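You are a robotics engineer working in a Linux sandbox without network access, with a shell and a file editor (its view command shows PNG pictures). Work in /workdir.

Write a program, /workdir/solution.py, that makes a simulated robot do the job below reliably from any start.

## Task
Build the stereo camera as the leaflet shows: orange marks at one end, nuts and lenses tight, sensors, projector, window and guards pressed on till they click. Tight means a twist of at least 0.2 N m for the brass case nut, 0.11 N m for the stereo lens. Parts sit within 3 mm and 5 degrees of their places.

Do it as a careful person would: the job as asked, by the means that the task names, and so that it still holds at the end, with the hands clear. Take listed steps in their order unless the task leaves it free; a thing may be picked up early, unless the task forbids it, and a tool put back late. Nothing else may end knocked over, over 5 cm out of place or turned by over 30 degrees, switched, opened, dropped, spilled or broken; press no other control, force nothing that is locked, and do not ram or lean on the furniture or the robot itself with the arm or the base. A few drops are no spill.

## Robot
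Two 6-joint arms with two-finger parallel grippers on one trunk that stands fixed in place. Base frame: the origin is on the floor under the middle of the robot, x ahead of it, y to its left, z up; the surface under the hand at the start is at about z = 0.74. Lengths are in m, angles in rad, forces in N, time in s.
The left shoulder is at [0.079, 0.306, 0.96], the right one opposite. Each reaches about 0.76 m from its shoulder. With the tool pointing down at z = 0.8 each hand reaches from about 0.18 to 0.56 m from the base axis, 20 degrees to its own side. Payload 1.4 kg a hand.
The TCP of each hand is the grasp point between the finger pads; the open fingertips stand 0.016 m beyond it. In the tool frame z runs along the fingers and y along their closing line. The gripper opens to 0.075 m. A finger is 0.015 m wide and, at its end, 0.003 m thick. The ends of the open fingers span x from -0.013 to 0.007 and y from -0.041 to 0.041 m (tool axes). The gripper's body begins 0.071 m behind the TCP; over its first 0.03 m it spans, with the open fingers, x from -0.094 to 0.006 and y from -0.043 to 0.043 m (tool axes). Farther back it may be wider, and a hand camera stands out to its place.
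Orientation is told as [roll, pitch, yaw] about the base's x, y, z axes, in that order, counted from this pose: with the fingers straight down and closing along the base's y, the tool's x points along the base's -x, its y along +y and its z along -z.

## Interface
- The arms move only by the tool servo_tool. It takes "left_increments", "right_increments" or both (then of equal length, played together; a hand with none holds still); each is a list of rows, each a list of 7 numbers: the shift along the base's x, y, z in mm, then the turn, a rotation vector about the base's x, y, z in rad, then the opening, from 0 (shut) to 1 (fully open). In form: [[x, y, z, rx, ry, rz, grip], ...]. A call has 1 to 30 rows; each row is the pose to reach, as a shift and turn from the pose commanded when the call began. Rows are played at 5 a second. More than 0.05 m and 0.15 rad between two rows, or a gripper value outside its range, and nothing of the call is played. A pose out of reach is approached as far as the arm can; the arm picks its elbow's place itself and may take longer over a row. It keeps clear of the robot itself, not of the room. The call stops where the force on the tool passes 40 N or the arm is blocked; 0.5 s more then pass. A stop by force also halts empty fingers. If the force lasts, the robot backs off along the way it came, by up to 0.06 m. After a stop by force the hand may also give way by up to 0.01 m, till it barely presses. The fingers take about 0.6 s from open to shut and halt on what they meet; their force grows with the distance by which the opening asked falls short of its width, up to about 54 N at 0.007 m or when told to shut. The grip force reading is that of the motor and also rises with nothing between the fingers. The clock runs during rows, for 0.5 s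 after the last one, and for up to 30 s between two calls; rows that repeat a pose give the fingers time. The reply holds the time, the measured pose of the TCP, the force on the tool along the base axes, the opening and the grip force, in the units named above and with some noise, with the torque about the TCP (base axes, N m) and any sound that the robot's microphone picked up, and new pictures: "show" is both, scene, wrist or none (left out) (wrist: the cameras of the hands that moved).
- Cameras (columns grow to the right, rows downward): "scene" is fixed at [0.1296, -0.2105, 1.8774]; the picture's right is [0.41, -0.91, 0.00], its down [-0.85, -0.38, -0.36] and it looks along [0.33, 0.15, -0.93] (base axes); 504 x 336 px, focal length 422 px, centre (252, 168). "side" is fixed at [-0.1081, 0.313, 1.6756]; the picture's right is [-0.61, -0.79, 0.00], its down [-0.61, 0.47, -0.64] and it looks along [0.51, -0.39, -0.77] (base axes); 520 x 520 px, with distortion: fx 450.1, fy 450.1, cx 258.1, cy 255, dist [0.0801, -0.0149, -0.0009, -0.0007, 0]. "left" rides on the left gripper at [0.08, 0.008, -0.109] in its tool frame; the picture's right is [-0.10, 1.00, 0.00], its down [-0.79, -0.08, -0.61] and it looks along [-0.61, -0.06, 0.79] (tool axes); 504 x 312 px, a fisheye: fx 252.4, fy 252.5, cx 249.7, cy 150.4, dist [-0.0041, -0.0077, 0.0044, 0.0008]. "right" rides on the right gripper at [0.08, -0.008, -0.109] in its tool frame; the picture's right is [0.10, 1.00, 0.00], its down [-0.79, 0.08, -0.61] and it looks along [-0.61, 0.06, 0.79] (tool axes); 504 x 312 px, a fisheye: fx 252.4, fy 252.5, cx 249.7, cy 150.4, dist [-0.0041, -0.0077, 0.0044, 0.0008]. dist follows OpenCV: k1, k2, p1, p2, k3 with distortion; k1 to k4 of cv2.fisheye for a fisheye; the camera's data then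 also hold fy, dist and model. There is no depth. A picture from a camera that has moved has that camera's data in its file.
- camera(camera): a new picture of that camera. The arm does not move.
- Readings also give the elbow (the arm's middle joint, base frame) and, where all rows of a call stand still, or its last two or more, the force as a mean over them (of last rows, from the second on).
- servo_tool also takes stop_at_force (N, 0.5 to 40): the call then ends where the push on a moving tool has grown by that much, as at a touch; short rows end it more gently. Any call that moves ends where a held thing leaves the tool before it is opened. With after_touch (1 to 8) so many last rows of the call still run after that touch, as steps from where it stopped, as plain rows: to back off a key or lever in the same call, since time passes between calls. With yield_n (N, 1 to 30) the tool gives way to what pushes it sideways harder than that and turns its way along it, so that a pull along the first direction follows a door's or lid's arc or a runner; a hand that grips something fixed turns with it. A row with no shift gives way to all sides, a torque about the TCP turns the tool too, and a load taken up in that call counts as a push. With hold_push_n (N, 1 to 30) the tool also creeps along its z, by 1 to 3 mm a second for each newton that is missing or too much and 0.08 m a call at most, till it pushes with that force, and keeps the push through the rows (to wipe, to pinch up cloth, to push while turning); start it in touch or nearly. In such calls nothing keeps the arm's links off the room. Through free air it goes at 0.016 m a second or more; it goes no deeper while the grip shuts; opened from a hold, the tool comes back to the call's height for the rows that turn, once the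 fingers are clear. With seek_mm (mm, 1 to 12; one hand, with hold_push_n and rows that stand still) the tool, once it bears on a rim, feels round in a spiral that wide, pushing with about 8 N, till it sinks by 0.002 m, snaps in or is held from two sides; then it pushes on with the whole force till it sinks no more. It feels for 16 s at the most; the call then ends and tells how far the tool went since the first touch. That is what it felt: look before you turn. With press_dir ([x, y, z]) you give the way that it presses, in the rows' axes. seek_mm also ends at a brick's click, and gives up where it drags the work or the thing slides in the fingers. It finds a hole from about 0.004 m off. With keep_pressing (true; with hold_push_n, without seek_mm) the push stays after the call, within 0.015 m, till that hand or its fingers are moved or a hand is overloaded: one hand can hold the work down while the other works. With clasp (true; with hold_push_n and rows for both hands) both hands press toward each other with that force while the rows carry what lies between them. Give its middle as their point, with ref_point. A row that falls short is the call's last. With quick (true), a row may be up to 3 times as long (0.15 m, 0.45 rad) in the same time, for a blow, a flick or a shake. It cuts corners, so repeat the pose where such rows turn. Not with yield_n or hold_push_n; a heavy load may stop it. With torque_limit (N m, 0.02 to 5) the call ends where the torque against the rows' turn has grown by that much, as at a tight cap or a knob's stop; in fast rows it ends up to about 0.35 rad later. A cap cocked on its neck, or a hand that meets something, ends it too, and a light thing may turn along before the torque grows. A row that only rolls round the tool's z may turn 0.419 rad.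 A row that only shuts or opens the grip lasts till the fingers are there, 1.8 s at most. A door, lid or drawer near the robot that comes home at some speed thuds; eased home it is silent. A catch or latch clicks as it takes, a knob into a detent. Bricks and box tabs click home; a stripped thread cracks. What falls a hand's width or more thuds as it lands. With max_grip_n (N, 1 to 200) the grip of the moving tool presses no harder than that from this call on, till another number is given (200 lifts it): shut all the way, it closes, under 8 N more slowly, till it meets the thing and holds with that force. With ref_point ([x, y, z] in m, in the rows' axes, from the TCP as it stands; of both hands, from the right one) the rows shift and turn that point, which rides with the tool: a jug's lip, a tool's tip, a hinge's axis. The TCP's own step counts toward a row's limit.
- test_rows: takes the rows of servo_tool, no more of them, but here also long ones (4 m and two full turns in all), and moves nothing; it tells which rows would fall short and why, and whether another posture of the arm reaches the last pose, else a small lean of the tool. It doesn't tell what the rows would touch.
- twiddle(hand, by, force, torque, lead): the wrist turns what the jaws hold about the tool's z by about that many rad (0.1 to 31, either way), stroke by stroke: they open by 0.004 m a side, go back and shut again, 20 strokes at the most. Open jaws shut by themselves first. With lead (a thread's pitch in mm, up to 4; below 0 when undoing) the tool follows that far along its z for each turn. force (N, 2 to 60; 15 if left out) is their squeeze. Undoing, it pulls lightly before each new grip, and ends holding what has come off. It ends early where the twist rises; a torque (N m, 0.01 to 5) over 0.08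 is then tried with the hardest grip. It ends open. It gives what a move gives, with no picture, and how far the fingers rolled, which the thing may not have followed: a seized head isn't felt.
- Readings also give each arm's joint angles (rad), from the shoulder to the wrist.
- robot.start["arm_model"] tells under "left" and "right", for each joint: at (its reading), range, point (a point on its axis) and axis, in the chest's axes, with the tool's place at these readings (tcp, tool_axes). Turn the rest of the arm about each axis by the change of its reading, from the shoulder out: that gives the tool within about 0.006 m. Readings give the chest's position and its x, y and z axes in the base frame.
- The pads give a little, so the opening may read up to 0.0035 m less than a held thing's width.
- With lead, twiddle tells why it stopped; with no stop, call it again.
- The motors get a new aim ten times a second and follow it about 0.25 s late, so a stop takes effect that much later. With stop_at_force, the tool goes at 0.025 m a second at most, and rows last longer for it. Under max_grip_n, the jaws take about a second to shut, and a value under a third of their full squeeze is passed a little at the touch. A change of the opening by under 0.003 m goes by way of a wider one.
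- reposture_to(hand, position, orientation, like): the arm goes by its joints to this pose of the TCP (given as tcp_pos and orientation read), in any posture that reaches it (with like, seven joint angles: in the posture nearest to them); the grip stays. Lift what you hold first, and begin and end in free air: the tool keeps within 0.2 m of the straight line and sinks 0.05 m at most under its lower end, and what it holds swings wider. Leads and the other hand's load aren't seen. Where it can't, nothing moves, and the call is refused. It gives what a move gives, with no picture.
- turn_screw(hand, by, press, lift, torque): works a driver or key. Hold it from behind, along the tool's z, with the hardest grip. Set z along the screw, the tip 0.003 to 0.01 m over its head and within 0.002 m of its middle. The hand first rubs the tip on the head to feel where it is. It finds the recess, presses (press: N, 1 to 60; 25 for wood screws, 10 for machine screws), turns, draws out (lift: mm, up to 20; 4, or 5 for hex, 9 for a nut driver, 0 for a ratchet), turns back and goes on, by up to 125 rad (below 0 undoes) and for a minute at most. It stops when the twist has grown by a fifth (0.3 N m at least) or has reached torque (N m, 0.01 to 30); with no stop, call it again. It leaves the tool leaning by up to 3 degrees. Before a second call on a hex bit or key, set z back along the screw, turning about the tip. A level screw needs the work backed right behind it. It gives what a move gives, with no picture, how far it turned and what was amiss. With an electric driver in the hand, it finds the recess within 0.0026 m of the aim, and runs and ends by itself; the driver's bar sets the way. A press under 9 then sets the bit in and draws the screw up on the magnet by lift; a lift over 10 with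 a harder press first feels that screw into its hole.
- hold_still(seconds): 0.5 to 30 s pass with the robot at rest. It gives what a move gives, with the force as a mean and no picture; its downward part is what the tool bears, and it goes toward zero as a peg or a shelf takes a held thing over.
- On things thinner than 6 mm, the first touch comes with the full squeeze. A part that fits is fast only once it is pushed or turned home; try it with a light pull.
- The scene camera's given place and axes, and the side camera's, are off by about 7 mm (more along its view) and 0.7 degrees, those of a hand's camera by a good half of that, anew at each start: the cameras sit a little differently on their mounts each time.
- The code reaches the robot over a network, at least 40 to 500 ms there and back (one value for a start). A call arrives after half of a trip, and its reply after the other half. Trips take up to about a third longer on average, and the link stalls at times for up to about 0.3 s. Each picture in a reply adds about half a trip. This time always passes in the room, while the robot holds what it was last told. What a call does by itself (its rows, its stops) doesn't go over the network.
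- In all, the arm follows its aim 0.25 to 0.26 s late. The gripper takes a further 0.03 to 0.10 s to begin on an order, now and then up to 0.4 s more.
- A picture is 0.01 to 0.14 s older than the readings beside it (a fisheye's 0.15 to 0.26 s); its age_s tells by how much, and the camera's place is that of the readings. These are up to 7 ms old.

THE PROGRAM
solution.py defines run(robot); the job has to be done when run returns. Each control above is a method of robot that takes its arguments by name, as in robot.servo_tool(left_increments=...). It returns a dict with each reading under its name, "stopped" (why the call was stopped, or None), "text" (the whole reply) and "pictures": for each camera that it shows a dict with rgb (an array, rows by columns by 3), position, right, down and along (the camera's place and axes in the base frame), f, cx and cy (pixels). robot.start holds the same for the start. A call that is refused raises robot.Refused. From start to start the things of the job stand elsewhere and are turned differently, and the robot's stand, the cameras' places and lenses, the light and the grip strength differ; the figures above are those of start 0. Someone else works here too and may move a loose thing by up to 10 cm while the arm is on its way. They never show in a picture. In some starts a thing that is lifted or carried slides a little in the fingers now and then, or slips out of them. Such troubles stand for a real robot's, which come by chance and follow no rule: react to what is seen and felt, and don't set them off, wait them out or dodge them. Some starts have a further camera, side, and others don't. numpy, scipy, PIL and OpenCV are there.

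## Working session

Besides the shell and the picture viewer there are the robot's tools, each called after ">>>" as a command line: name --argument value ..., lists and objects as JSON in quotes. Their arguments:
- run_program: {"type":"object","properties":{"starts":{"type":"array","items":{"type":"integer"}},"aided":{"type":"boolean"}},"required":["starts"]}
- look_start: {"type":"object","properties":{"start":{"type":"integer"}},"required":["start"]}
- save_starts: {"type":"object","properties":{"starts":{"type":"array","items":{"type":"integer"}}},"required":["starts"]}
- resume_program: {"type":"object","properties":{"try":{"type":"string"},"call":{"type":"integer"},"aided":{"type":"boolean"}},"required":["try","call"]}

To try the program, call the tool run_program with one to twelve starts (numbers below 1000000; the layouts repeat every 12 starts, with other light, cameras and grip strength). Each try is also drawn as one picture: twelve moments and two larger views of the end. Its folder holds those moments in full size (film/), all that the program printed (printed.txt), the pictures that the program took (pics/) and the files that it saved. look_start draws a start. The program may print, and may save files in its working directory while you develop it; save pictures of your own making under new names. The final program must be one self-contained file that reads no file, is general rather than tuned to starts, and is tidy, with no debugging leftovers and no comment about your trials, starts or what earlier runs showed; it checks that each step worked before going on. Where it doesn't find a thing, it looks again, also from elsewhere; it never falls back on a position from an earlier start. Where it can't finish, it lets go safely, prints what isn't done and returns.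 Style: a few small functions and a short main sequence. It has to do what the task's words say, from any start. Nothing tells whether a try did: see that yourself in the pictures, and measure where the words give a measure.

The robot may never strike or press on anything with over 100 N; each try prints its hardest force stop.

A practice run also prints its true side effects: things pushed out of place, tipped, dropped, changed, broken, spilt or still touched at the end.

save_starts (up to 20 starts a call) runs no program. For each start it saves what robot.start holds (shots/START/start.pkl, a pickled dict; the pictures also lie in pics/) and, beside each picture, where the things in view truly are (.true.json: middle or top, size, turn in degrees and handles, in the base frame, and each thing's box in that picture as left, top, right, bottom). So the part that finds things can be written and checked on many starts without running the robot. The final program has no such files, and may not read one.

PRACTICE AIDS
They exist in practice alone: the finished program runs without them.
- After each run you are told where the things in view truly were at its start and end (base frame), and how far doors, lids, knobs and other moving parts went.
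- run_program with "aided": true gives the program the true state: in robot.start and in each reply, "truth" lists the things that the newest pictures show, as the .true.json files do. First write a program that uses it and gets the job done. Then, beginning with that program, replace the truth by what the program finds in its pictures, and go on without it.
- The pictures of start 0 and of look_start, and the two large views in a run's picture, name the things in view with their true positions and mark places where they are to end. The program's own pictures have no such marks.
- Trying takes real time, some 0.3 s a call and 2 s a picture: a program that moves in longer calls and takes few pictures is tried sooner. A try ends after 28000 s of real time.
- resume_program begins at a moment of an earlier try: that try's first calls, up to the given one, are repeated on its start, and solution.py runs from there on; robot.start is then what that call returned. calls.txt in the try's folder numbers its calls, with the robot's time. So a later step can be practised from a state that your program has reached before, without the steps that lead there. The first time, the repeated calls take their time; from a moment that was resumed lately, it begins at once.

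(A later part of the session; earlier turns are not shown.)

```bash
cd /workdir && cat dev/src/d_belief.py dev/src/e_find.py; ls dev; cat dev/mk.sh
```

```text
# ---------------------------------------------------------------- what is believed, and how surely

def spread(shift, turn, frame=np.eye(4)):
    """The covariance of a pose, from deviations in mm and mrad along and about the axes of a frame."""
    root = adjoint(frame) * np.r_[np.broadcast_to(shift, 3), np.broadcast_to(turn, 3)] * MM
    return root @ root.T


def on_table(shift, turn, T):
    """The same for a thing that can only slide and turn on the table."""
    return spread([shift, shift, 0.05], [0.2, 0.2, turn], pose(T[:3, :3].T, np.zeros(3)))


class Belief:
    """One Kalman filter over the arms' errors and the poses of the cameras and things."""

    def __init__(self):
        self.members, self.covariance = [], np.zeros((0, 0))

    def add(self, member, doubt):
        size = len(self.covariance)
        self.members.append(member)
        self.covariance = block_diag(self.covariance, doubt)
        return np.arange(size, len(self.covariance))

    def remove(self, member):
        self.members.remove(member)
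        self.covariance = np.delete(np.delete(self.covariance, member.span, 0), member.span, 1)
        for other in self.members:
            other.span = other.span - len(member.span) * (other.span > member.span[0])

    def loosen(self, span, doubt):
        self.covariance[np.ix_(span, span)] += doubt

    def rewrite(self, span, rows):
        """Makes these errors the given linear function of all errors."""
        self.covariance[span] = rows @ self.covariance
        self.covariance[:, span] = self.covariance @ rows.T

    def reset(self, span, doubt):
        self.rewrite(span, np.zeros((len(span), len(self.covariance))))
        self.loosen(span, doubt)

    def learn(self, rows, information, evidence):
        """Takes in a measurement of rows @ errors, given in information form."""
        linked = self.covariance @ rows.T
        gain = linked @ np.linalg.inv(np.eye(len(rows)) + information @ rows @ linked)
        self.covariance -= gain @ information @ linked.T
        self.covariance = (self.covariance + self.covariance.T) / 2
        for member in self.members:
            member.correct(gain[member.span] @ evidence)

    def rows(self, frame):
        """How the errors move a frame, as a small motion in the base frame."""
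        rows = np.zeros((6, len(self.covariance)))
        while frame is not None:
            rows[:, frame.span] = frame.sensitivity()
            frame = frame.parent
        return rows

    def relative_rows(self, frame, seen_from):
        return adjoint(inverse(frame.pose)) @ (self.rows(frame) - self.rows(seen_from))


class Thing:
    """A frame that stands on the table (no parent) or rides on a hand or on another thing."""

    def __init__(self, belief, kind, parent, local, doubt):
        self.belief, self.kind, self.model, self.parent, self.local = belief, kind, MODELS.get(kind), parent, local
        self.span, self.fast, self.looks, self.inspected = belief.add(self, doubt), kind == "plate", 0, False

    @property
    def pose(self):
        return self.local if self.parent is None else self.parent.pose @ self.local

    @property
    def position(self):
        return self.pose[:3, 3]

    @property
    def middle(self):
        return self.model.middle_at(self.pose)

    @property
    def quarters(self):
        """By how many quarter turns the thing has fallen over."""
        return round(lean_of(self.pose) / (math.pi / 2))

    @property
    def slack(self):
        """How the thing may have moved unnoticed: nudged on the table, slid between the pads, or not down on its seat."""
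        if self.fast or not self.model:
            return spread(0, 0)
        if self.parent is None:
            return on_table(3, 30, self.pose)
        if isinstance(self.parent, Linkage):
            return self.in_pads(0.5, 60) + spread([0, 0, 4], 0, pose(self.pose[:3, :3].T, np.zeros(3)))
        return spread([2, 2, 3], 2 / max(self.model.radius, 0.03))

    def in_pads(self, shift, turn):
        """The covariance of a held thing that slides and turns between the pads. Only long things are seen to turn."""
        turns = [8, turn, 8] if self.kind in LONG_KINDS else 3
        return spread([shift, 0.2, shift], turns, inverse(self.local) @ upright(PAD))

    def sensitivity(self):
        return adjoint(self.pose)

    def correct(self, error):
        self.local = self.local @ twist(error)

    def loosen(self, doubt):
        self.belief.loosen(self.span, doubt)

    def put(self, parent, local, doubt):
        """Forgets where the thing was."""
        self.belief.reset(self.span, doubt)
        self.parent, self.local, self.looks, self.inspected = parent, local, 0, False

    def hand_to(self, parent):
        """From now on the thing rides on this parent, from where it is."""
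        self.belief.rewrite(self.span, self.belief.relative_rows(self, parent))
        self.parent, self.local = parent, self.pose if parent is None else inverse(parent.pose) @ self.pose


class Linkage:
    """Where an arm's tool truly is. Each joint has an offset, sag, backlash, give under load and a drifting rest,
    and the whole arm sits a little twisted on its shoulder."""

    parent = None
    USUAL_POSTURE = np.array([0, 1.2, 1.0, 0.7, 1.57, 0])
    DRIFT = spread(0.7, 2.5)

    def __init__(self, belief, hand, joints):
        self.belief, self.hand, self.joints = belief, hand, joints
        self.span, self.last_way, self.strain = belief.add(self, np.zeros((36, 36))), np.zeros(6), np.zeros(6)
        self.unlearn()

    def unlearn(self):
        self.errors = np.outer([0, 0, 0, -0.06, 0, 0], np.ones(6))
        self.belief.reset(self.span, block_diag(spread([20, 30, 30], 45), spread([2, 5, 5], 6), spread([2, 1, 1], 2),
                                                spread(40, 40), self.DRIFT, spread(10, 20)))
        self.correct(np.zeros(36))

    def _factors(self, joints, strain):
        return 1, joints - self.USUAL_POSTURE, self.last_way, strain, 1

    def _joint_error(self, joints, strain=0):
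        return sum(error * factor for error, factor in zip(self.errors, self._factors(joints, strain)))

    def correct(self, error):
        self.errors = self.errors + error.reshape(6, 6)
        mount = upright(shoulder(self.hand))
        self.base = mount @ twist(self.errors[5]) @ inverse(mount)
        tool, self.motions = forward(self.hand, self.joints + self._joint_error(self.joints, self.strain))
        self.pose = self.base @ tool

    def sensitivity(self):
        motions = adjoint(self.base) @ self.motions
        return np.hstack([motions * factor for factor in self._factors(self.joints, self.strain)]
                         + [adjoint(self.base @ upright(shoulder(self.hand)))])

    def read(self, joints, strain):
        change, self.joints, self.strain = joints - self.joints, joints, strain
        self.last_way = np.clip(self.last_way + change / 0.004, -1, 1)
        kept, span = math.exp(-np.linalg.norm(change) / 0.6), self.span[24:30]
        self.belief.rewrite(span, kept * np.eye(len(self.belief.covariance))[span])
        self.belief.loosen(span, self.DRIFT * (1 - kept ** 2))
        self.errors[4] *= kept
        self.correct(np.zeros(36))

    def doubt(self):
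        self.belief.loosen(self.span[24:30], 16 * self.DRIFT)

    def joints_for(self, T):
        """The readings at which the tool truly has one or many poses."""
        joints = backward(self.hand, inverse(self.base) @ T)
        return joints - self._joint_error(joints)


def overlap(camera, a, b):
    """Whether two things may cover each other in the camera's view."""
    views = [thing.middle - camera.position for thing in (a, b)]
    distances = np.linalg.norm(views, axis=1)
    widths = np.arcsin(np.minimum(1, np.array([a.model.radius, b.model.radius]) / distances))
    return math.acos(np.clip(views[0] @ views[1] / distances.prod(), -1, 1)) < widths.sum()


def picture_bias(match, factor):
    """Covariance of the error that blur and an imperfect model leave in a fitted pose; the factor is for its depth and turn."""
    middle, sizes = match.points.mean(0), 3 * match.points.std(0) + MM
    eye = inverse(match.T)[:3, 3] - middle
    pixel = np.linalg.norm(eye) / match.picture.focal[0]
    turns = 0.3 * factor * pixel / np.maximum(np.roll(sizes, 1), np.roll(sizes, 2))
    covariance = np.diag(np.r_[np.full(3, 0.2 * pixel), turns] ** 2)
    covariance[:3, :3] += np.outer(eye, eye) * turns.min() ** 2
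    return adjoint(upright(middle)) @ covariance @ adjoint(upright(middle)).T


def believe(match, thing, bias=None):
    """Takes a match in. Where it is too far off for the belief, the thing is taken to have moved within its slack."""
    belief, camera = thing.belief, match.picture.camera
    rows, miss = belief.relative_rows(thing, camera), untwist(inverse(thing.pose) @ camera.pose @ match.T)

    def weighed(factor):
        error = (picture_bias(match, factor) if bias is None else bias) + np.eye(6) * (0.05 * np.linalg.norm(miss[:3])) ** 2
        damping = np.linalg.inv(np.eye(6) + match.information @ error)
        return damping @ match.information, damping @ (match.pull + match.information @ miss)

    in_hand = thing.parent is camera.parent and thing.kind not in LONG_KINDS  # its picture, and so its error, is always the same
    information, evidence = weighed(3 if in_hand else 1)
    expected = rows @ belief.covariance @ rows.T + 1e-12 * np.eye(6)
    unmoved, moved = (evidence @ np.linalg.solve(np.linalg.inv(doubt) + information, evidence)
                      for doubt in (expected, expected + thing.slack))
    thing.looks += 1
    if moved - unmoved > 20:
        thing.loosen(thing.slack)
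        thing.looks = 1
    belief.learn(rows, *weighed(3 * thing.looks if in_hand else 1))


def recognise(picture, thing, things):
    """Looks for a thing where it is believed to be, and learns from it. Returns how well it shows, or None if it is out of view."""
    belief, world = thing.belief, thing.pose
    T, rows = inverse(picture.camera.pose) @ world, belief.relative_rows(thing, picture.camera)
    others = [(other.model, inverse(other.pose) @ world) for other in things
              if other is not thing and overlap(picture.camera, thing, other)]

    def matched(slack):
        covariance = 3 * rows @ belief.covariance @ rows.T + spread(0.3, 2) + slack
        return Match(picture, lambda at: visible_edges(picture, thing.model, at, others), T, covariance)

    match = matched(thing.slack)
    if match.in_view < 20:
        return None
    if thing.parent is picture.camera.parent:
        unmoved = matched(0)
        match = match if match.score > max(0.7, unmoved.score + 0.1) and match.count > 1.15 * unmoved.count else unmoved
    if match.score < (0.72 if thing.fast and match.doubt > 4 else 0.55) or match.count < 18:
        return 0
    believe(match, thing)
    return match.score


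# ---------------------------------------------------------------- finding things anew

WORK_AREA = np.array([[0.16, -0.66], [0.82, 0.66]])
LEAST_QUALITY = {"plate": 0.4, "shell": 0.5, "board": 0.5, "sensor": 0.75, "projector": 0.65, "spacer": 0.42, "nut": 0.5,
                 "window": 0.75, "lens": 0.78, "guard": 0.55}
Sighting = collections.namedtuple("Sighting", "quality kind pose")


def restings(fallen):
    """The ways in which small things can rest; only those of the given kinds may have fallen over."""
    for kind, model in MODELS.items():
        for quarters in range(0 if kind in LONG_KINDS else 1 if kind not in fallen else 2 if kind == "spacer" else 3):
            yaws = range(0, 360, 15) if quarters == 1 else [0, 22, 45, 67] if kind == "sensor" else [0]
            yield from ((kind, model.resting(quarters, math.radians(yaw))) for yaw in yaws)


def correlate(image, template):
    return cv2.matchTemplate(image.astype(np.float32), template.astype(np.float32), cv2.TM_CCORR)


def explained(seen, valid, drawn, least_shown):
    """For each place of a drawing on an image, which share of the image's difference from the table it explains."""
    weight = (drawn ** 2).sum(-1)
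    around = cv2.dilate((weight > 0).astype(np.uint8), np.ones((9, 9)))
    drawn = cv2.GaussianBlur(drawn, (0, 0), 0.8)
    shown = correlate(valid, (drawn ** 2).sum(-1))
    agreement = np.maximum(correlate(seen, drawn), 0)
    gain = np.clip(agreement / (np.abs(shown) + 1), 0.8, 1.25)
    share = gain * (2 * agreement - gain * shown) / (correlate((seen ** 2).sum(-1), around) + 0.02 * weight.sum() + 1)
    return np.where(correlate(valid, weight) > least_shown * weight.sum(), share, -1)


class TableView:
    """A picture as its difference from the bare table, with the light evened out."""

    def __init__(self, picture):
        self.picture, self.camera, self.valid = picture, picture.camera.pose, picture.hidden == 0
        rows, columns = picture.hidden.shape
        self.rays = picture.rays(np.stack(np.meshgrid(np.arange(columns), np.arange(rows)), -1)) @ self.camera[:3, :3].T
        spots = self.spots(self.rays, 0)
        self.near = ((spots > WORK_AREA[0]) & (spots < WORK_AREA[1])).all(-1) & (self.rays[..., 2] < -0.55) & self.valid
        rgb = cv2.GaussianBlur(picture.rgb.astype(np.float32), (0, 0), 0.6) + 1
        table = np.median(rgb[self.near], axis=0) if self.near.any() else np.array(TABLE_GREY)
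        for tolerance, blur in ((0.3, 30), (0.2, 15), (0.12, 10)):
            alike = (np.abs(rgb / table - 1).max(-1, keepdims=True) < tolerance) * np.ones(3, np.float32)
            table = (cv2.GaussianBlur(rgb * alike, (0, 0), blur) + 0.01 * table) / (cv2.GaussianBlur(alike, (0, 0), blur) + 0.01)
        self.seen = (np.minimum(rgb / table, 1.35) - 1) * TABLE_GREY * self.valid[..., None]

    def spots(self, rays, height):
        """Where rays meet the level plane at this height over the table."""
        return self.camera[:2, 3] + rays[..., :2] * (TABLE_Z + height - self.camera[2, 3]) / np.minimum(rays[..., 2:], -1e-6)

    def pixels(self, T, points):
        return self.picture.project(apply(inverse(self.camera) @ T, points))

    def share_shown(self, model, T):
        pixels = self.pixels(T, model.outline)
        x, y = pixels[self.picture.shows(pixels)].round().astype(int).T
        return (self.near & self.valid)[y, x].sum() / len(pixels)

    def leave_out(self, model, T):
        mask = np.zeros(self.valid.shape, np.uint8)
        cv2.fillConvexPoly(mask, cv2.convexHull(self.pixels(T, model.outline).round().astype(np.int32)), 1)
        self.valid &= cv2.dilate(mask, np.ones((5, 5))) == 0
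        self.seen[~self.valid] = 0

    def fit_small(self, kind, resting, pixel, reach, vivid=0):
        """The best place near a pixel for a small thing, which rests as given over the table's origin. Vivid stresses hues."""
        model = MODELS[kind]
        middle = model.middle_at(resting)
        T = shifted(resting, np.r_[self.spots(self.rays[pixel[::-1]], middle[2]) - middle[:2], TABLE_Z])
        outline = self.pixels(T, model.outline)
        (x0, y0), (x1, y1) = (outline.min(0) - 4).astype(int), (outline.max(0) + 6).astype(int)
        rays = self.picture.rays(np.stack(np.meshgrid(np.arange(x0, x1), np.arange(y0, y1)), -1)) @ self.camera[:3, :3].T
        drawn = model.cast(apply(inverse(T), self.camera[:3, 3]), rays.reshape(-1, 3) @ T[:3, :3], T[2, :3])[2] - TABLE_GREY
        crop = np.float32([[1, 0, reach - x0], [0, 1, reach - y0]]), (x1 - x0 + 2 * reach, y1 - y0 + 2 * reach)
        seen, valid = (cv2.warpAffine(image.astype(np.float32), *crop) for image in (self.seen, self.valid))
        seen, drawn = (image + vivid * (image - image.mean(-1, keepdims=True)) for image in (seen, drawn.reshape(rays.shape)))
        shares = explained(seen, valid, drawn, 0.85)
        y, x = np.array(np.unravel_index(shares.argmax(), shares.shape)) - reach
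        moved = self.spots(self.picture.rays([pixel, np.add(pixel, [x, y])]) @ self.camera[:3, :3].T, middle[2])
        return Sighting(shares.max(), kind, shifted(T, np.r_[moved[1] - moved[0], 0]))

    def small_sightings(self, fallen=()):
        """For each spot that stands out from its surroundings, the small thing that fits there best."""
        strength = np.linalg.norm(self.seen, axis=2).astype(np.float32)
        size = 0.01 * self.picture.focal[0] / (self.camera[2, 3] - TABLE_Z)
        spot = cv2.GaussianBlur(strength, (0, 0), 0.6 * size) - cv2.GaussianBlur(strength, (0, 0), 1.8 * size)
        peaks = (spot == cv2.dilate(spot, np.ones((int(2 * size) | 1,) * 2))) & (spot > 5) & self.near & self.valid
        return [max((self.fit_small(*resting, (x, y), int(1.5 * size)) for resting in restings(fallen)), key=lambda s: s.quality)
                for y, x in np.argwhere(peaks)]

    def long_sighting(self, kind, step=0.004):
        """The best place and turn for a long thing, sought in the picture as seen from straight above."""
        model, spots = MODELS[kind], self.spots(self.rays[self.near], 0)
        half = int(model.radius / step) + 5
        lines = map(np.arange, spots.min(0) - half * step, spots.max(0) + half * step, [step] * 2)
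        grid = np.stack(np.meshgrid(*lines, indexing="ij"), -1)
        top = upright(UP * (TABLE_Z + model.heights[model.half[:, 0] > 0.1, 1].max()))
        pixels = self.pixels(top, np.dstack([grid, np.zeros(grid.shape[:2])])).astype(np.float32)
        valid = cv2.remap((self.near & self.valid).astype(np.float32), pixels, None, cv2.INTER_NEAREST)
        seen = cv2.remap(self.seen.astype(np.float32), pixels, None, cv2.INTER_LINEAR) * valid[..., None]
        rays = np.stack(np.meshgrid(*[np.arange(-half, half + 1) * step] * 2, [-5], indexing="ij"), -1).reshape(-1, 3)
        drawn = (model.cast(5 * UP, rays)[2] - TABLE_GREY).reshape(2 * half + 1, -1, 3)
        sightings = []
        for yaw in range(0, 360, 6):
            turned = cv2.warpAffine(drawn, cv2.getRotationMatrix2D((half, half), yaw, 1), drawn.shape[:2])
            shares = explained(seen, valid, turned, 0.75)
            place = grid[half:, half:][np.unravel_index(shares.argmax(), shares.shape)]
            sightings.append(Sighting(shares.max(), kind, upright([*place, TABLE_Z], math.radians(yaw))))
        return max(sightings, key=lambda sighting: sighting.quality)

    def shows_mark(self, model, T):
        """Whether the orange mark is seen where it should be, which tells the thing's two ends apart."""
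        mark = (model.colour == ORANGE).all(1).argmax()
        pixels = self.pixels(T, [[model.middle[mark, 0], y * MM, model.heights[mark, 1]] for y in range(-16, 17, 4)])
        x, y = pixels[self.picture.shows(pixels)].round().astype(int).T
        return (self.seen[y, x, 0] - self.seen[y, x, 2] > 80).sum() > 3

    def match(self, sighting):
        _, kind, T = sighting
        return Match(self.picture, lambda at: visible_edges(self.picture, MODELS[kind], at, []), inverse(self.camera) @ T,
                     spread([6, 6, 10], 40) if kind in LONG_KINDS else spread(2, 30) + on_table(0, 100, T))

    def confirm(self, sighting):
        """The match of the sighted thing's edges, or None where the picture doesn't bear the sighting out."""
        if sighting.quality < LEAST_QUALITY[sighting.kind]:
            return None
        match = self.match(sighting)
        marked = sighting.kind not in LONG_KINDS or self.shows_mark(MODELS[sighting.kind], self.camera @ match.T)
        return match if match.score > 0.72 and marked else None


def identify(views, spot):
    """The small thing near a spot that fits all the views best, however it rests, as sighted in the last view."""
    last_pixel = np.array(views[0].valid.shape[::-1]) - 1
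    pixels = [tuple(view.pixels(np.eye(4), spot).astype(int).clip(0, last_pixel)) for view in views]
    fits = [[view.fit_small(*resting, pixel, 16, 2) for view, pixel in zip(views, pixels)] for resting in restings(MODELS)]
    shares = np.array([[max(sighting.quality, 0) for sighting in fit] for fit in fits]).mean(1)
    standing = np.array([lean_of(fit[0].pose) < 0.1 for fit in fits])
    tried = [*np.argsort(-shares)[:8], np.argmax(shares * standing)]
    scores, counts = np.array([[(m.score, m.count) for m in map(TableView.match, views, fits[i])] for i in tried]).mean(1).T
    qualities = (2 * shares[tried] + scores * (counts / max(*counts, 1)) ** 0.3) / 3 + 0.015 * standing[tried]
    return fits[tried[qualities.argmax()]][-1]._replace(quality=qualities.max())
allviews.py
ba.py
ba2.py
calls.py
core.py
dbg.py
drop.py
e0.py
e1.py
e2.py
e3.py
e4.py
e5.py
e6.py
e7.py
e8.py
events.py
first4.py
fit.py
inhand.pkl
insp.py
k0.py
kin.py
lags.py
layout0.pkl
layout1.pkl
layout10.pkl
layout11.pkl
layout2.pkl
layout3.pkl
layout4.pkl
layout5.pkl
layout6.pkl
layout7.pkl
layout8.pkl
layout9.pkl
lg.sh
mk.sh
mock.py
models.py
mont.py
p1.py
probe.py
replay.py
rows.py
seatstat.py
seatstat2.py
show.py
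solution_018.py
solution_v10.py
solution_v11.py
src
src_v1
src_v10
src_v11
src_v2
src_v3
src_v4
src_v5
src_v6
src_v7
src_v8
src_v9
sub.py
t1.py
t10.py
t11.py
t12.py
t13.py
t14.py
t15.py
t16.py
t2.py
t20.py
t21.py
t22.py
t23.py
t24.py
t25.py
t26.py
t27.py
t28.py
t29.py
t3.py
t30.py
t31.py
t32.py
t33.py
t34.py
t35.py
t36.py
t4.py
t40.py
t41.py
t42.py
t43.py
t44.py
t45.py
t46.py
t47.py
t48.py
t49.py
t5.py
t50.py
t51.py
t52.py
t53.py
t54.py
t55.py
t56.py
t57.py
t58.py
t59.py
t6.py
t60.py
t7.py
t8.py
t9.py
tumble.py
x1.py
x2.py
x3.py
x4.py
x_ring.py
xlib.py
zoom.py
#!/bin/bash
cd /workdir; cat dev/src/[a-y]_*.py dev/dbg.py "$@" > solution.py; python -c "import ast;ast.parse(open('solution.py').read())"
```

```bash
cd /workdir && cat dev/events.py | head -50; python dev/events.py 038; cat /tmp/sheet2.py; ls runs/038_start3603 | head; ls runs/038_start3603/pics | wc -l; head -c 600 runs/038_start3603/calls.txt
```

```text
import sys,glob,json,cv2,numpy as np
for d in sorted(glob.glob(f'/workdir/runs/{sys.argv[1]}_*')):
    fs=[f for f in sorted(glob.glob(d+'/pics/*.png')) if 'left' in f or 'right' in f][2:]
    z=np.array([json.load(open(f[:-3]+'json'))['position'][2] for f in fs]); n=[int(f.split('/')[-1][:3]) for f in fs]
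    first=np.argmax(z<0.9); high=[i for i in range(first,len(z)) if z[i]>1.02]
    ep=[]
    for i in high:
        if ep and i-ep[-1][1]<=4: ep[-1][1]=i
        else: ep.append([i,i])
    shut=[]
    for f,k in zip(fs,n):
        g=cv2.imread(f,0); 
        if (np.percentile(g[185:225,228:272],80)<75): shut.append(k)
    print(d[-4:],'searches',[(n[a-1],n[a],n[b]) for a,b in ep],'dark gap',shut[:14])
3600 searches [(67, 70, 73)] dark gap [128, 129, 137, 159, 215]
3601 searches [] dark gap [767]
3602 searches [(348, 350, 362)] dark gap [211, 213, 365]
3603 searches [(248, 254, 437)] dark gap [136, 174, 175, 178, 182, 200, 271, 316, 352, 386, 421]
3604 searches [] dark gap []
3605 searches [] dark gap [168, 201, 207]
3606 searches [] dark gap []
3607 searches [] dark gap []
3608 searches [] dark gap [661]
3609 searches [] dark gap [50, 111, 113, 120]
3610 searches [(214, 217, 217), (494, 496, 496), (504, 506, 510), (520, 521, 528), (535, 537, 537), (545, 546, 546), (557, 558, 558), (573, 575, 587), (595, 597, 604), (616, 618, 654)] dark gap [507, 508, 509, 519, 525, 526, 527, 534, 554, 556, 557, 571, 572, 573]
3611 searches [] dark gap []
import sys,glob,cv2,numpy as np
r,a,b,n=sys.argv[1],int(sys.argv[2]),int(sys.argv[3]),int(sys.argv[4])
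fs=[f for f in sorted(glob.glob(f'/workdir/runs/{r}/pics/*.png')) if a<=int(f.split('/')[-1][:3])<=b and ('left' in f or 'right' in f)]
fs=[fs[i] for i in np.linspace(0,len(fs)-1,min(n,len(fs))).round().astype(int)]
ims=[]
for f in fs:
    im=cv2.resize(cv2.imread(f),(252,156),interpolation=cv2.INTER_AREA); cv2.putText(im,f.split('/')[-1][:5],(3,14),0,.45,(0,255,255),1); ims.append(im)
while len(ims)%7: ims.append(np.zeros_like(ims[0]))
cv2.imwrite(sys.argv[5],np.vstack([np.hstack(ims[i:i+7]) for i in range(0,len(ims),7)]))
calls.txt
film
film.png
pics
printed.txt
solution.py
472
1 4.4 s servo_tool
2 8.1 s servo_tool
3 12.4 s servo_tool
4 17.7 s servo_tool
5 22.1 s servo_tool
6 25.7 s servo_tool
7 30.7 s servo_tool
8 35.0 s servo_tool
9 39.6 s servo_tool
10 43.3 s servo_tool
11 47.9 s servo_tool
12 52.2 s servo_tool
13 59.3 s servo_tool
14 66.2 s servo_tool
15 72.5 s servo_tool
16 79.4 s servo_tool
17 83.6 s servo_tool
18 91.0 s servo_tool
19 97.4 s servo_tool
20 103.4 s servo_tool
21 110.2 s servo_tool
22 113.2 s servo_tool
23 118.5 s servo_tool
24 122.2 s servo_tool
25 125.6 s servo_tool
26 129.8 s servo_tool
27 132.9 s servo_tool
28 139.1 s servo_tool
29 143.4 s ser
```

```bash
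cd /workdir && cat dev/src/e_arm.py dev/src/f_plan.py
```

```text
# ---------------------------------------------------------------- moving an arm

STIFFNESS = np.array([80, 80, 80, 10, 10, 10])  # of the joints, N m per rad
FRICTION = np.array([3, 8, 8, 8, 5, 5]) * MM  # how far each joint may rest off its command, rad
SWAYING_ELBOW = 0.6  # with its elbow straighter than this, an arm sways for seconds
WEIGHTS = {"shell": 3.0, "board": 0.5}


def read_pose(reply, hand):
    R = Rotation.from_euler("xyz", reply[hand + "_orientation"]).as_matrix()
    return pose(R @ TOOL_DOWN, reply[hand + "_tcp_pos"])


def read_joints(reply, hand):
    fine = backward(hand, read_pose(reply, hand))
    coarse = np.delete(reply[hand + "_joint angles"], 2)
    return fine if np.abs(fine - coarse).max() < 0.01 else coarse


def camera_pose(data):
    U, _, V = np.linalg.svd(np.array([data["right"], data["down"], data["along"]], float).T)
    return pose(U @ V, data["position"])


def straight(A, B, shift=0.03, turn=0.12):
    """Poses from just after A to B, no farther apart than the given shift and turn."""
    step = difference(A, B)
    count = math.ceil(max(np.linalg.norm(step[:3]) / shift, np.linalg.norm(step[3:]) / turn, 1))
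    return [stepped(A, step * k / count) for k in range(1, count + 1)]


def downward(point, force):
    """A downward force at a point, as force and moment about the base's origin."""
    return np.r_[-force * UP, np.cross(point, -force * UP)]


def stance_of(hand, T):
    """A tool pose as x, y, z, yaw and tilt."""
    reach = bearing(hand, T[:3, 3])
    yaw = reach + wrapped(math.atan2(-T[0, 1], T[1, 1]) - reach)
    return np.r_[T[:3, 3], yaw, math.atan2(T[0, 2] * math.cos(yaw) + T[1, 2] * math.sin(yaw), -T[2, 2])]


def pose_of(stance):
    return tool_pose(stance[..., :3], stance[..., 3], stance[..., 4])


class Arm(Linkage):
    """An arm with its hand camera. Poses are true ones unless they are called commands."""

    def __init__(self, robot, belief, hand):
        super().__init__(belief, hand, read_joints(robot.start, hand))
        self.robot, self.opening, self.held, self.held_width = robot, FULL_OPENING, None, 0.0
        self.adrift = self.calibrated = self.clicked = False
        self.mishaps = []
        self.command = read_pose(robot.start, hand)
        self.take(robot.start)
        mount = inverse(self.reading) @ camera_pose(robot.start["pictures"][hand])
        self.camera = Thing(belief, "camera", self, mount, spread([2.5, 2.5, 5], 5))
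        self.fingers = Thing(belief, "fingers", self, np.eye(4), spread(0, 0))

    def take(self, reply):
        hand, self.reply = self.hand, reply
        self.reading, self.width = read_pose(reply, hand), reply[hand + "_gripper_width"]
        self.torque = reply[hand + "_wrist_torque"][2]
        joints = read_joints(reply, hand)
        self.lag = backward(hand, self.command) - joints
        self.read(joints, self.lag - np.clip(self.lag, -FRICTION, FRICTION))

    def command_for(self, T, push=0.0, torque=0.0):
        """The command that holds the tool and its load at T, pushing down and twisting about the vertical."""
        joints, load = self.joints_for(T), downward(apply(T, PAD), push) + np.r_[0, 0, 0, torque * UP]
        if self.held:
            load -= downward((T @ self.held.local)[:3, 3], WEIGHTS.get(self.held.kind, 0.25))
        return forward(self.hand, joints + load @ forward(self.hand, joints)[1] / STIFFNESS)[0]

    def play(self, commands, look=False, **options):
        """Plays commands, kept within the joints' ranges, and goes no further after a stop."""
        rows = [self.command]
        for command in commands:
            command = forward(self.hand, np.clip(backward(self.hand, command), JOINT_LOW, JOINT_HIGH))[0]
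            rows += straight(rows[-1], command, 0.045, 0.42 if options.get("quick") else 0.14)
        if look and backward(self.hand, np.array(rows))[:, 2].min() < SWAYING_ELBOW:
            rows += rows[-1:] * 12
        for first in range(1, len(rows), 30):
            steps = [difference(self.command, row) * [1000, 1000, 1000, 1, 1, 1] for row in rows[first:first + 30]]
            reply = self.robot.servo_tool(
                **{self.hand + "_increments": [[*step.tolist(), self.opening / FULL_OPENING] for step in steps]},
                show="wrist" if look and first + 30 >= len(rows) else "none", **options)
            cut_short = bool(reply["stopped"]) or "out of reach" in reply["text"]
            self.command = read_pose(reply, self.hand) if cut_short else rows[first:first + 30][-1]
            self.take(reply)
            self.adrift |= cut_short
            for sound in re.findall("snap|pop", reply.get("heard") or ""):
                self.clicked = sound == "snap"
            if self.held and self.width < self.held_width - 5 * MM:
                kind, self.held = self.held.kind, None
                raise Slipped(f"the {kind} slipped out of the fingers")
            if cut_short:
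                break

    def recover(self):
        """Lifts the hand after a stop. The command is then known only roughly; shaken free of friction, the arm shows it."""
        self.nudge(np.r_[UP * 0.045, 0, 0, 0], speed=0.1)
        if "robot's body" in self.reply["text"]:
            self.nudge(np.r_[0.04, 0, 0.03, 0, 0, 0], speed=0.1)
        joints = backward(self.hand, self.command)
        self.play([forward(self.hand, joints + size * FRICTION)[0] for size in np.repeat([-2, 1.5, -1, 0.5, 0], 2)])
        self.command, self.adrift = self.command_for(self.pose), False

    def follow(self, poses, rest=0, push=0.0, **options):
        commands = [self.command_for(T, push) for T in poses]
        self.play(commands + commands[-1:] * rest, **options)

    def glide(self, T, speed=0.1, rest=0, push=0.0, **options):
        goal = self.command_for(T, push)
        self.play(straight(self.command, goal, speed / 5) + [goal] * rest, **options)

    def nudge(self, step, speed=0.05, rest=1, **options):
        """Changes the command by a step, so that how far the soft joints lag behind it doesn't matter."""
        goal = stepped(self.command, step)
        self.play(straight(self.command, goal, speed / 5) + [goal] * rest, **options)

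    def settle(self, goal, tolerance, tries=4, points=PAD[None]):
        """Edges up to a pose until these points of the tool are, sideways, within the tolerance of their places."""
        for _ in range(tries):
            misses = apply(goal(), points) - apply(self.pose, points)
            caught = np.linalg.norm(difference(self.command_for(self.pose), self.command)[:3]) > 0.015
            if caught or np.abs(misses * [1, 1, 0.3]).max() < tolerance:
                break
            self.nudge(np.r_[misses.mean(0) * [0.7, 0.7, 0.3], difference(self.pose, goal())[3:] * [0.3, 0.3, 0.6]])

    def hold(self, thing, taking, leaving):
        """The jaws have closed on a thing and squared it up. By its symmetry, it counts as held in the leaving way."""
        pad = upright(PAD)
        slide = untwist(inverse(self.pose @ pad) @ thing.pose @ taking @ pad) * [1, 0, 1, 0, 1, 0]
        thing.put(self, pad @ twist(slide) @ inverse(leaving @ pad), 0)
        thing.loosen(thing.in_pads(1, 25))
        self.held, self.held_width = thing, self.width

    def set_opening(self, opening, rest=1, **options):
        self.opening = float(np.clip(opening, 0, FULL_OPENING))
        self.play([self.command] * rest, **options)

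    def picture(self):
        shots = self.reply.get("pictures") or {}
        data = shots[self.hand] if self.hand in shots else self.robot.camera(camera=self.hand)["pictures"][self.hand]
        return Picture(data, self.camera)

    def calibrate_camera(self):
        """Finds how the camera sits on its mount from where the open fingers show."""
        picture, rows = self.picture(), self.belief.relative_rows(self.fingers, self.camera)
        match = Match(picture, lambda T: finger_edges(picture, self.width, T), inverse(self.camera.local),
                      2 * rows @ self.belief.covariance @ rows.T)
        self.calibrated = match.score > 0.7
        if self.calibrated:
            believe(match, self.fingers, spread(0.1, 1))


# ---------------------------------------------------------------- choosing grips

TILTS = np.radians([8, 15, 22, 29, 36, 43, 49])
FALLEN_TILTS = np.radians([-131, -41, 22, 49, 112, 139, 202, -68])  # against the thing's own axis
ANY_WAY = range(0, 360, 10)
HOVER = 0.058  # clears every part that stands on the table, and every seat's studs
Carry = collections.namedtuple("Carry", "merit thing arm grip taking leaving")


class Grip:
    """Where a thing is held: at x along it, by this width, with the fingertips so high over its foot and the pads so far
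    ahead of its axis (mm, degrees). Some grips hide the seat from the hand's camera; they only serve to move the thing."""

    def __init__(self, x, width, tips, yaws, drawback=0.0, hides_seat=False, ahead=0):
        self.x, self.width, self.tips, self.ahead, self.yaws = x * MM, width * MM, tips * MM, ahead * MM, np.radians(yaws)
        self.drawback, self.hides_seat = drawback, hides_seat

    def tool(self, yaw, tilt):
        """Tool poses in the thing's frame."""
        T = tool_pose([self.x, 0, self.tips], yaw, tilt)
        rise = (FINGER[4, 0] - PAD[0]) * np.sin(tilt) + (FINGER[4, 2] - PAD[2]) * np.cos(tilt)
        return shifted(T, np.multiply.outer(rise, UP) + self.ahead * np.cross(T[..., :3, 1], UP) - T[..., :3, :3] @ PAD)


class FallenGrip(Grip):
    """A grip near a small thing's middle that keeps the fingertips off the table however the thing rests."""

    def __init__(self, kind):
        usual, model = GRIPS[kind][0], MODELS[kind]
        super().__init__(0, usual.width / MM, 0, np.degrees(usual.yaws))
        self.middle, self.room = UP * model.height / 2, np.r_[model.extent, model.height / 2] - 2.5 * MM

    def tool(self, yaw, tilt):
        tips = apply(tool_pose([0, 0, 0], 0, tilt), FINGER[4:7:2] - PAD)
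        x, _, z = self.middle + np.clip(0, -self.room - tips.min(0), self.room - tips.max(0))
        T = tool_pose(np.stack([x * np.cos(yaw), x * np.sin(yaw), z + 0 * yaw], -1), yaw, tilt)
        return shifted(T, -T[..., :3, :3] @ PAD)


GRIPS = {
    "board": [*[Grip(e * SINK_X, 15.6, 5, [yaw]) for e in ENDS for yaw in (90, 270)],
              *[Grip(e * SINK_X, 28, 5, [yaw], hides_seat=True) for e in ENDS for yaw in (0, 180)]],
    "shell": [*[Grip(x, 56, 9, [yaw], 0.12 * bool(x)) for x in (-30, 0, 30) for yaw in (0, 180)],
              *[Grip(e * LENS_X, 34.8, 31.5, [yaw], 0.3, hides_seat=True) for e in ENDS for yaw in (70, 90, 110, 250, 270, 290)]],
    "sensor": [Grip(0, 28, 3.5, [0, 90, 180, 270])],
    "projector": [Grip(0, 28.6, 8, ANY_WAY, ahead=3)],
    "spacer": [Grip(0, 14, 6, ANY_WAY)],
    "nut": [Grip(0, 24, 3.5, ANY_WAY)],
    "window": [Grip(0, 28, 8, ANY_WAY)],
    "lens": [Grip(0, 29.6, 15, ANY_WAY)],
    "guard": [Grip(0, 42, 22, ANY_WAY)],
}
BODY_PROFILE = np.array([[10, -200], [10, -140], [10, -71], [-44, -71], [-70, -71], [-94, -71], [-94, -93], [-94, -115],
                         [-135, -145], [-135, -170], [-135, -195]]) * MM  # x and z in the tool frame
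CAMERA_PROFILE = np.array([[40, -120], [68, -116], [90, -99], [107, -121]]) * MM
TRUNK = Model(box(0, 0, 164, 408, 25, 125, BLACK), box(0, 0, 135, 420, 90, 260, BLACK), box(0, 0, 110, 110, -700, 700, BLACK))
WALL = Model(box(720, 0, 100, 600, -700, 700, WHITE))  # at the bench's right end, in the plate's frame


def hand_points(opening):
    """Points over the surface of the fingers, the gripper's body, the wrist and the camera, in the tool frame."""
    depths = np.array([16, 13, 10, 8, 6, 4, 2, 0, -2, -4, -8, -14, -28, -45, -60]) * MM
    thickness = np.interp(-depths, np.array([-16, -5.4, 10.7, 32.8, 58]) * MM, np.array([2.6, 4.7, 7.5, 16.5, 29]) * MM)
    finger = [[x, y, z] for z, thick in zip(depths, thickness) for x in np.linspace(z - 20 * MM, 6.7 * MM, 3 + (z < -0.01))
              for y in (0, thick)]
    body = [[x, y, z] for x, z in BODY_PROFILE for y in np.linspace(-0.045, 0.045, 5)]
    camera = [[x, y, z] for x, z in CAMERA_PROFILE for y in (-0.022, 0, 0.022)]
    return np.vstack([*on_both_fingers(np.array(finger), opening), body, camera])


def carried(points, T):
    return points @ np.swapaxes(T[..., :3, :3], -1, -2) + T[..., None, :3, 3]


def clearance(points, T, things):
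    """For one or many poses, how near the points that ride on them come to the things, the wall and the trunk."""
    world = carried(points, T)
    room = np.full(world.shape[:-1], 0.05)
    fixed = [(TRUNK, upright(UP * TABLE_Z))] + [(WALL, thing.pose) for thing in things if thing.kind == "plate"]
    for model, place in fixed + [(thing.model, thing.pose) for thing in things]:
        local = (world - place[:3, 3]) @ place[:3, :3]
        near = (np.abs(local[..., :2]) < model.extent + 0.02).all(-1) & (local[..., 2] < model.height + 0.02)
        room[near] = np.minimum(room[near], model.distance(local[near]))
    return room.min(-1)


def roomy_opening(T, width, least_play, things):
    """An opening with as much play round this width as the neighbours leave room for."""
    for play in np.array([16, 13, 10, 7, 4]) * MM:
        if clearance(hand_points(width + play), T, things) > min(3 * MM, play / 3):
            return width + play
    return width + least_play


def ease(arm, T, bend=0.5):
    """How well the arm reaches poses: 1 or more at ease, below 0 not at all."""
    joints = arm.joints_for(T)
    spare = (np.minimum(joints - JOINT_LOW, JOINT_HIGH - joints) - JOINT_MARGIN).min(-1)
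    return np.minimum(spare / 0.1, (joints[..., 2] - bend) / 0.5)


def merit(arm, T, opening, things, hover=HOVER):
    """How good poses are to pick or place at, and to come down to from above."""
    value = np.full(T.shape[:-2], -9.0)
    level = (np.abs(T[..., 2, 1]) < 0.15) & (T[..., 2, 2] < -0.55) & (T[..., 2, 0] < 0.7)
    T = T[level]
    worth = np.minimum(np.minimum(ease(arm, T), 2 * ease(arm, shifted(T, UP * hover), 0.4)), 1)
    good = worth > 0
    if good.any():
        points = hand_points(opening)
        room = np.minimum(clearance(points, T[good], things), clearance(points, shifted(T[good], UP * hover), []))
        worth[good] = np.minimum(worth[good], np.minimum(room / (3 * MM), 0.8 + room / 0.075))
    for mishap in arm.mishaps:
        worth -= 0.25 * np.exp(-(((T - mishap)[:, :2, 3] / 0.04) ** 2).sum(1) - 2 * ((T - mishap)[:, :3, :3] ** 2).sum((1, 2)))
    joints = arm.joints_for(T)
    value[level] = worth - 0.1 * (joints[:, 4] - math.pi / 2) ** 2 - 0.03 * joints[:, 5] ** 2
    return value


class Holds:
    """All the ways to hold a thing: by either arm, with each grip, at each tilt."""

    def __init__(self, arms, thing, obstacles):
        self.thing, self.obstacles = thing, obstacles
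        grips, tilts = ([FallenGrip(thing.kind)], FALLEN_TILTS) if thing.quarters else (GRIPS[thing.kind], TILTS)
        self.ways = list(itertools.product(arms, grips, tilts))
        self.first, self.taking = self.rate(thing.pose[None], 10 * MM, obstacles)

    def rate(self, places, play, obstacles, swing=0.0, hover=HOVER):
        """For each way and each place of the thing, the best merit and the tool's pose on the thing that has it."""
        values, tools = [], []
        for arm, grip, tilt in self.ways:
            turned = grip.tool(grip.yaws, tilt)
            value = merit(arm, places[:, None] @ turned, grip.width + play, obstacles, hover)
            for turn in swing * np.array([-1, -0.5, 0.5, 1]) if swing else ():
                there = merit(arm, places[:, None] @ grip.tool(grip.yaws + turn, tilt), grip.width, obstacles)
                value = np.minimum(value, np.maximum(there + 0.5, np.minimum(value / 2, 0.4) if abs(turn) > 0.5 else -9))
                value -= 0.1 * swing * (there < 0.6)
            values.append(value.max(1) - 0.3 * (tilt - 0.35) ** 2 * (self.thing.quarters == 0) - grip.drawback)
            tools.append(turned[value.argmax(1)])
        return np.array(values), np.array(tools)

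    def rate_place(self, place):
        return self.rate(place[None], 3 * MM, self.obstacles)

    def rate_seat(self, seat):
        values, tools = self.rate(seat.pose[None], 3 * MM, self.obstacles, max(seat.step.turns), seat.hover)
        return values - [[9 * grip.hides_seat] for _, grip, _ in self.ways], tools

    def carry(self, last, leaving):
        """The best way to take the thing to a place that has been rated."""
        value = np.minimum(self.first, last)[:, 0]
        best = np.argmax(value + 0.2 * np.maximum(self.first, last)[:, 0])
        return Carry(value[best], self.thing, *self.ways[best][:2], self.taking[best, 0], leaving[best, 0])

    def detour(self, places):
        return 0.15 * np.linalg.norm(places[:, :3, 3] - self.thing.position, axis=1)

    def stopover(self, places, last):
        """Of the places, the best one to set the thing down and take it anew on the way to a rated place, with its merit."""
        for obstacles in ([], self.obstacles):
            between = self.rate(places, 12 * MM, obstacles)[0]
            there, onward = np.minimum(self.first, between).max(0), np.minimum(between, last).max(0)
            value = np.minimum(there, onward)
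            order = np.argsort(self.detour(places) - value - 0.2 * np.maximum(there, onward) - 0.1 * between.max(0))[:60]
            places = places[order]
        return value[order[0]], places[0]


def widest_stroke(arms, kind, position, obstacles):
    """The arm, tilt and range of yaws that turn a round thing farthest in one stroke. A bent arm is steadier."""
    grip, strokes = GRIPS[kind][0], []
    for arm, tilt, bend in itertools.product(arms, TILTS, (0.5, 0.75)):
        yaws = bearing(arm.hand, position) + np.radians(np.arange(-110, 111, 5))
        tools = shifted(grip.tool(yaws, tilt), position)
        good = ((ease(arm, tools, bend) > 0.4) & (ease(arm, shifted(tools, UP * (MODELS[kind].height - grip.tips + 0.012))) > 0)
                & (clearance(hand_points(grip.width + 9 * MM), tools, obstacles) > 2.2 * MM))
        runs = [yaws[list(run)] for usable, run in itertools.groupby(range(len(yaws)), good.__getitem__) if usable]
        runs = [run[max(0, len(run) - 34) // 2:][:34] for run in runs if len(run) > 4]
        steadiness = 4 * bend - 0.6 * abs(tilt - 0.3) - 0.3 * len(arm.mishaps)
        strokes += [(np.ptp(run) + steadiness, arm, tilt, run[-1], run[0]) for run in runs]
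    if not strokes:
        raise Trouble(f"there is no room to turn the {kind}")
    return max(strokes, key=lambda stroke: stroke[0])[1:]
```

```bash
cd /workdir && python /tmp/sheet2.py 038_start3603 205 256 28 /tmp/a.png; python /tmp/sheet2.py 038_start3610 60 260 49 /tmp/b.png; ls runs/038_start3603/pics | grep png | awk -F_ '$1>=200 && $1<=260' | tr '\n' ' '; cat dev/replay.py | head -40; cat dev/dbg.py | head -80
```

```text
200_left.png 202_left.png 204_left.png 207_left.png 209_left.png 212_left.png 213_left.png 215_left.png 219_left.png 222_left.png 223_left.png 225_left.png 230_left.png 231_left.png 232_left.png 234_left.png 237_left.png 240_right.png 241_right.png 246_right.png 248_right.png 254_left.png 255_left.png 256_left.png 257_left.png 260_right.png # replays the opening looks of a run with the present vision code
import sys; sys.path.insert(0,'/workdir/dev')
from core import *
import io
class Fake:
    def __init__(s,L): s.start=L[0][2]; s.L=L; s.i=0
    def camera(s,camera):
        for e in s.L[s.i+1:]:
            if camera in (e[2].get('pictures') or {}): return e[2]
def replay(run,upto,skip=(),hook=None):
    with contextlib.redirect_stdout(io.StringIO()): L=load(run)
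    C=commands(L); R=Fake(L); cell=Cell(R)
    for arm in cell.arms: arm.calibrate_camera()
    for i in range(1,upto):
        if i not in C: continue
        R.i=i; h,Ts,_=C[i]; arm=cell.arms[h=='right']; arm.command=Ts[-1]; arm.take(L[i][2])
        if L[i][3].get('where')=='scan_long' and i not in skip:
            if hook: hook(i,cell,arm)
            f=cell.scan_long(arm); yield i,cell,arm,f
if __name__=='__main__':
    for run in sys.argv[2:]:
        print(run,end=' ')
        for i,cell,arm,f in replay(run,int(sys.argv[1])): print(f'{i}{arm.hand[0]}:'+'/'.join(f'{(v or 0)*100:.0f}' for t,v in f.items() if v is not None),end=' ')
        print('|',*[np.degrees(np.linalg.norm(difference(a.reading,a.pose)[3:])).round(1) for a in cell.arms],flush=True)


# ======== development only
import pickle, time, sys, traceback
np.set_printoptions(precision=1, suppress=True, linewidth=200)
LOG = open('log.txt', 'w', buffering=1)
def say(*a): print(f"#{len(REC.log) - 1} {REC.clock:.0f}s", *a, file=LOG)
def tell(*a, **k): say(*a); BRIEF.append(' '.join(map(str, a)))
BRIEF = []
class Rec:
    def __init__(s, robot):
        s.r = robot; s.log = [('start', {}, {**robot.start, 'pictures': {c: {a: b for a, b in p.items() if a != 'rgb'} for c, p in (robot.start.get('pictures') or {}).items()}}, {})]
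        s.start = robot.start; s.Refused = robot.Refused; s.cell = None; s.truth = robot.start.get('truth'); s.clock = 0; s.truth_at = 0; s.plate_true = None
    def __getattr__(s, n):
        f = getattr(s.r, n)
        def g(**k):
            t0 = time.time(); o = f(**k); s.log.append((n, k, {**o, 'pictures': {c: {a: b for a, b in p.items() if a != 'rgb'} for c, p in (o.get('pictures') or {}).items()}}, dict(wall=(t0, time.time()), cpu=time.process_time())))
            s.clock = o.get('clock', s.clock)
            if o.get('pictures') and 'truth' in o:
                s.truth = o['truth']; s.truth_at = len(s.log) - 1
                for t in s.truth:
                    if t['name'].endswith('plate'): s.plate_true = truthT(t); s.plate_true[2, 3] = TABLE_Z
            keys = ('clock', 'left', 'right', 'chest', 'stops so far')
            extra = [l for l in o.get('text', '').split('\n') if l.strip() and (not l.startswith(keys) or 'reach' in l)]
            if o.get('stopped') or extra: say('   !!', o.get('stopped'), ' | '.join(extra)[:300])
            if o.get('stopped') and not ('torque_limit' in k and 'torque' in o['stopped']) or o.get('heard') and 'snap' not in o['heard']: BRIEF.append(f"#{len(s.log)-1}!{str(o.get('stopped'))[:30]}/{o.get('heard')}")
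            return o
        return g
    def note(s, **k): s.log[-1][3].update(k)
    def save(s): pickle.dump(s.log, open('log.pkl', 'wb'))
def truthT(t): return upright([*t['centre'][:2], t['foot_top_z'][0]], math.radians(t['yaw']))
def truth_of(thing):
    c = [t for t in REC.truth or [] if t['name'].split()[-1] == thing.kind]
    if not c: return None
    t = min(c, key=lambda t: np.linalg.norm(np.array(t['centre']) - thing.position))
    return t if np.linalg.norm(np.array(t['centre']) - thing.position) < .08 else None
def tr(thing):
    t = truth_of(thing); p = REC.plate_true
    if t is None or p is None: return 'T?' if REC.truth else ''
    l = apply(inverse(p), np.array([*t['centre'][:2], t['foot_top_z'][0]])) * 1000
    return f"T[{l[0]:.0f} {l[1]:.0f} {l[2]:.0f} y{math.degrees(wrapped(math.radians(t['yaw']) - yaw_of(p))):.0f} t{t['tilt']}]"
def bel(thing):
    p = REC.cell.the('plate'); l = inverse(p.pose) @ thing.pose if p else thing.pose
    return f"{thing.kind} B[{l[0,3]*1000:.1f} {l[1,3]*1000:.1f} {l[2,3]*1000:.1f} y{math.degrees(yaw_of(l)):.1f} t{math.degrees(lean_of(l)):.1f}]{tr(thing)}"
def state(arm):
    o = arm.reply; h = arm.hand; d = difference(arm.reading, arm.command)[:3] * 1000; s = stance_of(h, arm.pose)
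    return f"{h[0]}({s[0]:.3f} {s[1]:.3f} {s[2]:.3f} y{math.degrees(s[3]):.0f} t{math.degrees(s[4]):.0f}) lag{d.round(1)} F{np.array(o[h+'_wrist_force'])} Mz{o[h+'_wrist_torque'][2]:.2f} w{o[h+'_gripper_width']*1000:.1f}"
def wrap(owner, name):
    def deco(f):
        old = owner[name] if isinstance(owner, dict) else getattr(owner, name)
        def g(*a, **k): return f(old, *a, **k)
        owner.__setitem__(name, g) if isinstance(owner, dict) else setattr(owner, name, g)
    return deco
G = globals(); MATCHES = []
@wrap(Match, '__init__')
def _(old, m, *a): old(m, *a); MATCHES[:] = [m]
@wrap(G, 'recognise')
def _(old, picture, thing, things):
    r = old(picture, thing, things); m = MATCHES[0]
    if r is not None:
        REC.log[-1][3].setdefault('matches', []).append(dict(kind=thing.kind, hand=picture.camera.parent.hand, T=m.T, expected=m.expected, score=m.score, count=m.count, ok=r, pixels=picture.project(apply(m.T, getattr(m, 'points', np.zeros((0, 3))))).astype(np.float32), agrees=np.ones(len(getattr(m, 'points', [])), bool), held=thing.parent is picture.camera.parent, mount=picture.camera.local))
    return r
@wrap(Cell, '__init__')
def _(old, cell, robot): REC.cell = cell; old(cell, robot)
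@wrap(Cell, 'look')
def _(old, cell, arm, *a):
    found = old(cell, arm, *a); ms = REC.log[-1][3].get('matches', [])
    REC.note(hand=arm.hand, pose=arm.pose.copy(), camera=arm.camera.pose.copy(), things=[(t.kind, t.pose.copy(), getattr(t.parent, 'kind', getattr(t.parent, 'hand', None))) for t in cell.things], where=sys._getframe(2).f_code.co_name)
    say('  look', sys._getframe(2).f_code.co_name, state(arm), bel(arm.held or FOCUS[0]) if arm.held or FOCUS[0] in cell.things else '', ' '.join(f"{m['kind'][:3]}{'*' * m['held']}{'' if m['ok'] else '!'}{m['score']*100:.0f}/{m['count']}" for m in ms))
    return found
FOCUS = [None]
@wrap(Cell, 'admit')
def _(old, cell, s, match): t = old(cell, s, match); say('admit', bel(t), t.position[:2].round(3).tolist(), f'q{s.quality:.2f} s{match.score:.2f}'); return t
@wrap(G, 'identify')
def _(old, views, spot):
    r = old(views, spot); at = [i for i, e in enumerate(REC.log) if e[3].get('where') == 'scan_long'][-3:]
    c = [t for t in REC.truth or [] if t['name'].split()[-1] in MODELS and math.dist(t['centre'][:2], spot[:2]) < 0.025]
    t = min(c, key=lambda t: math.dist(t['centre'][:2], spot[:2])) if c else None
    oracle = ORACLE.get('pose') if ORACLE and math.dist(MODELS[ORACLE['kind']].middle_at(ORACLE['pose'])[:2], spot[:2]) < 0.03 else None
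    REC.note(inspect=dict(at=at, spot=spot, fallen=ORACLE.get('kind', '---'), result=tuple(r), truth=t, oracle=oracle))
```

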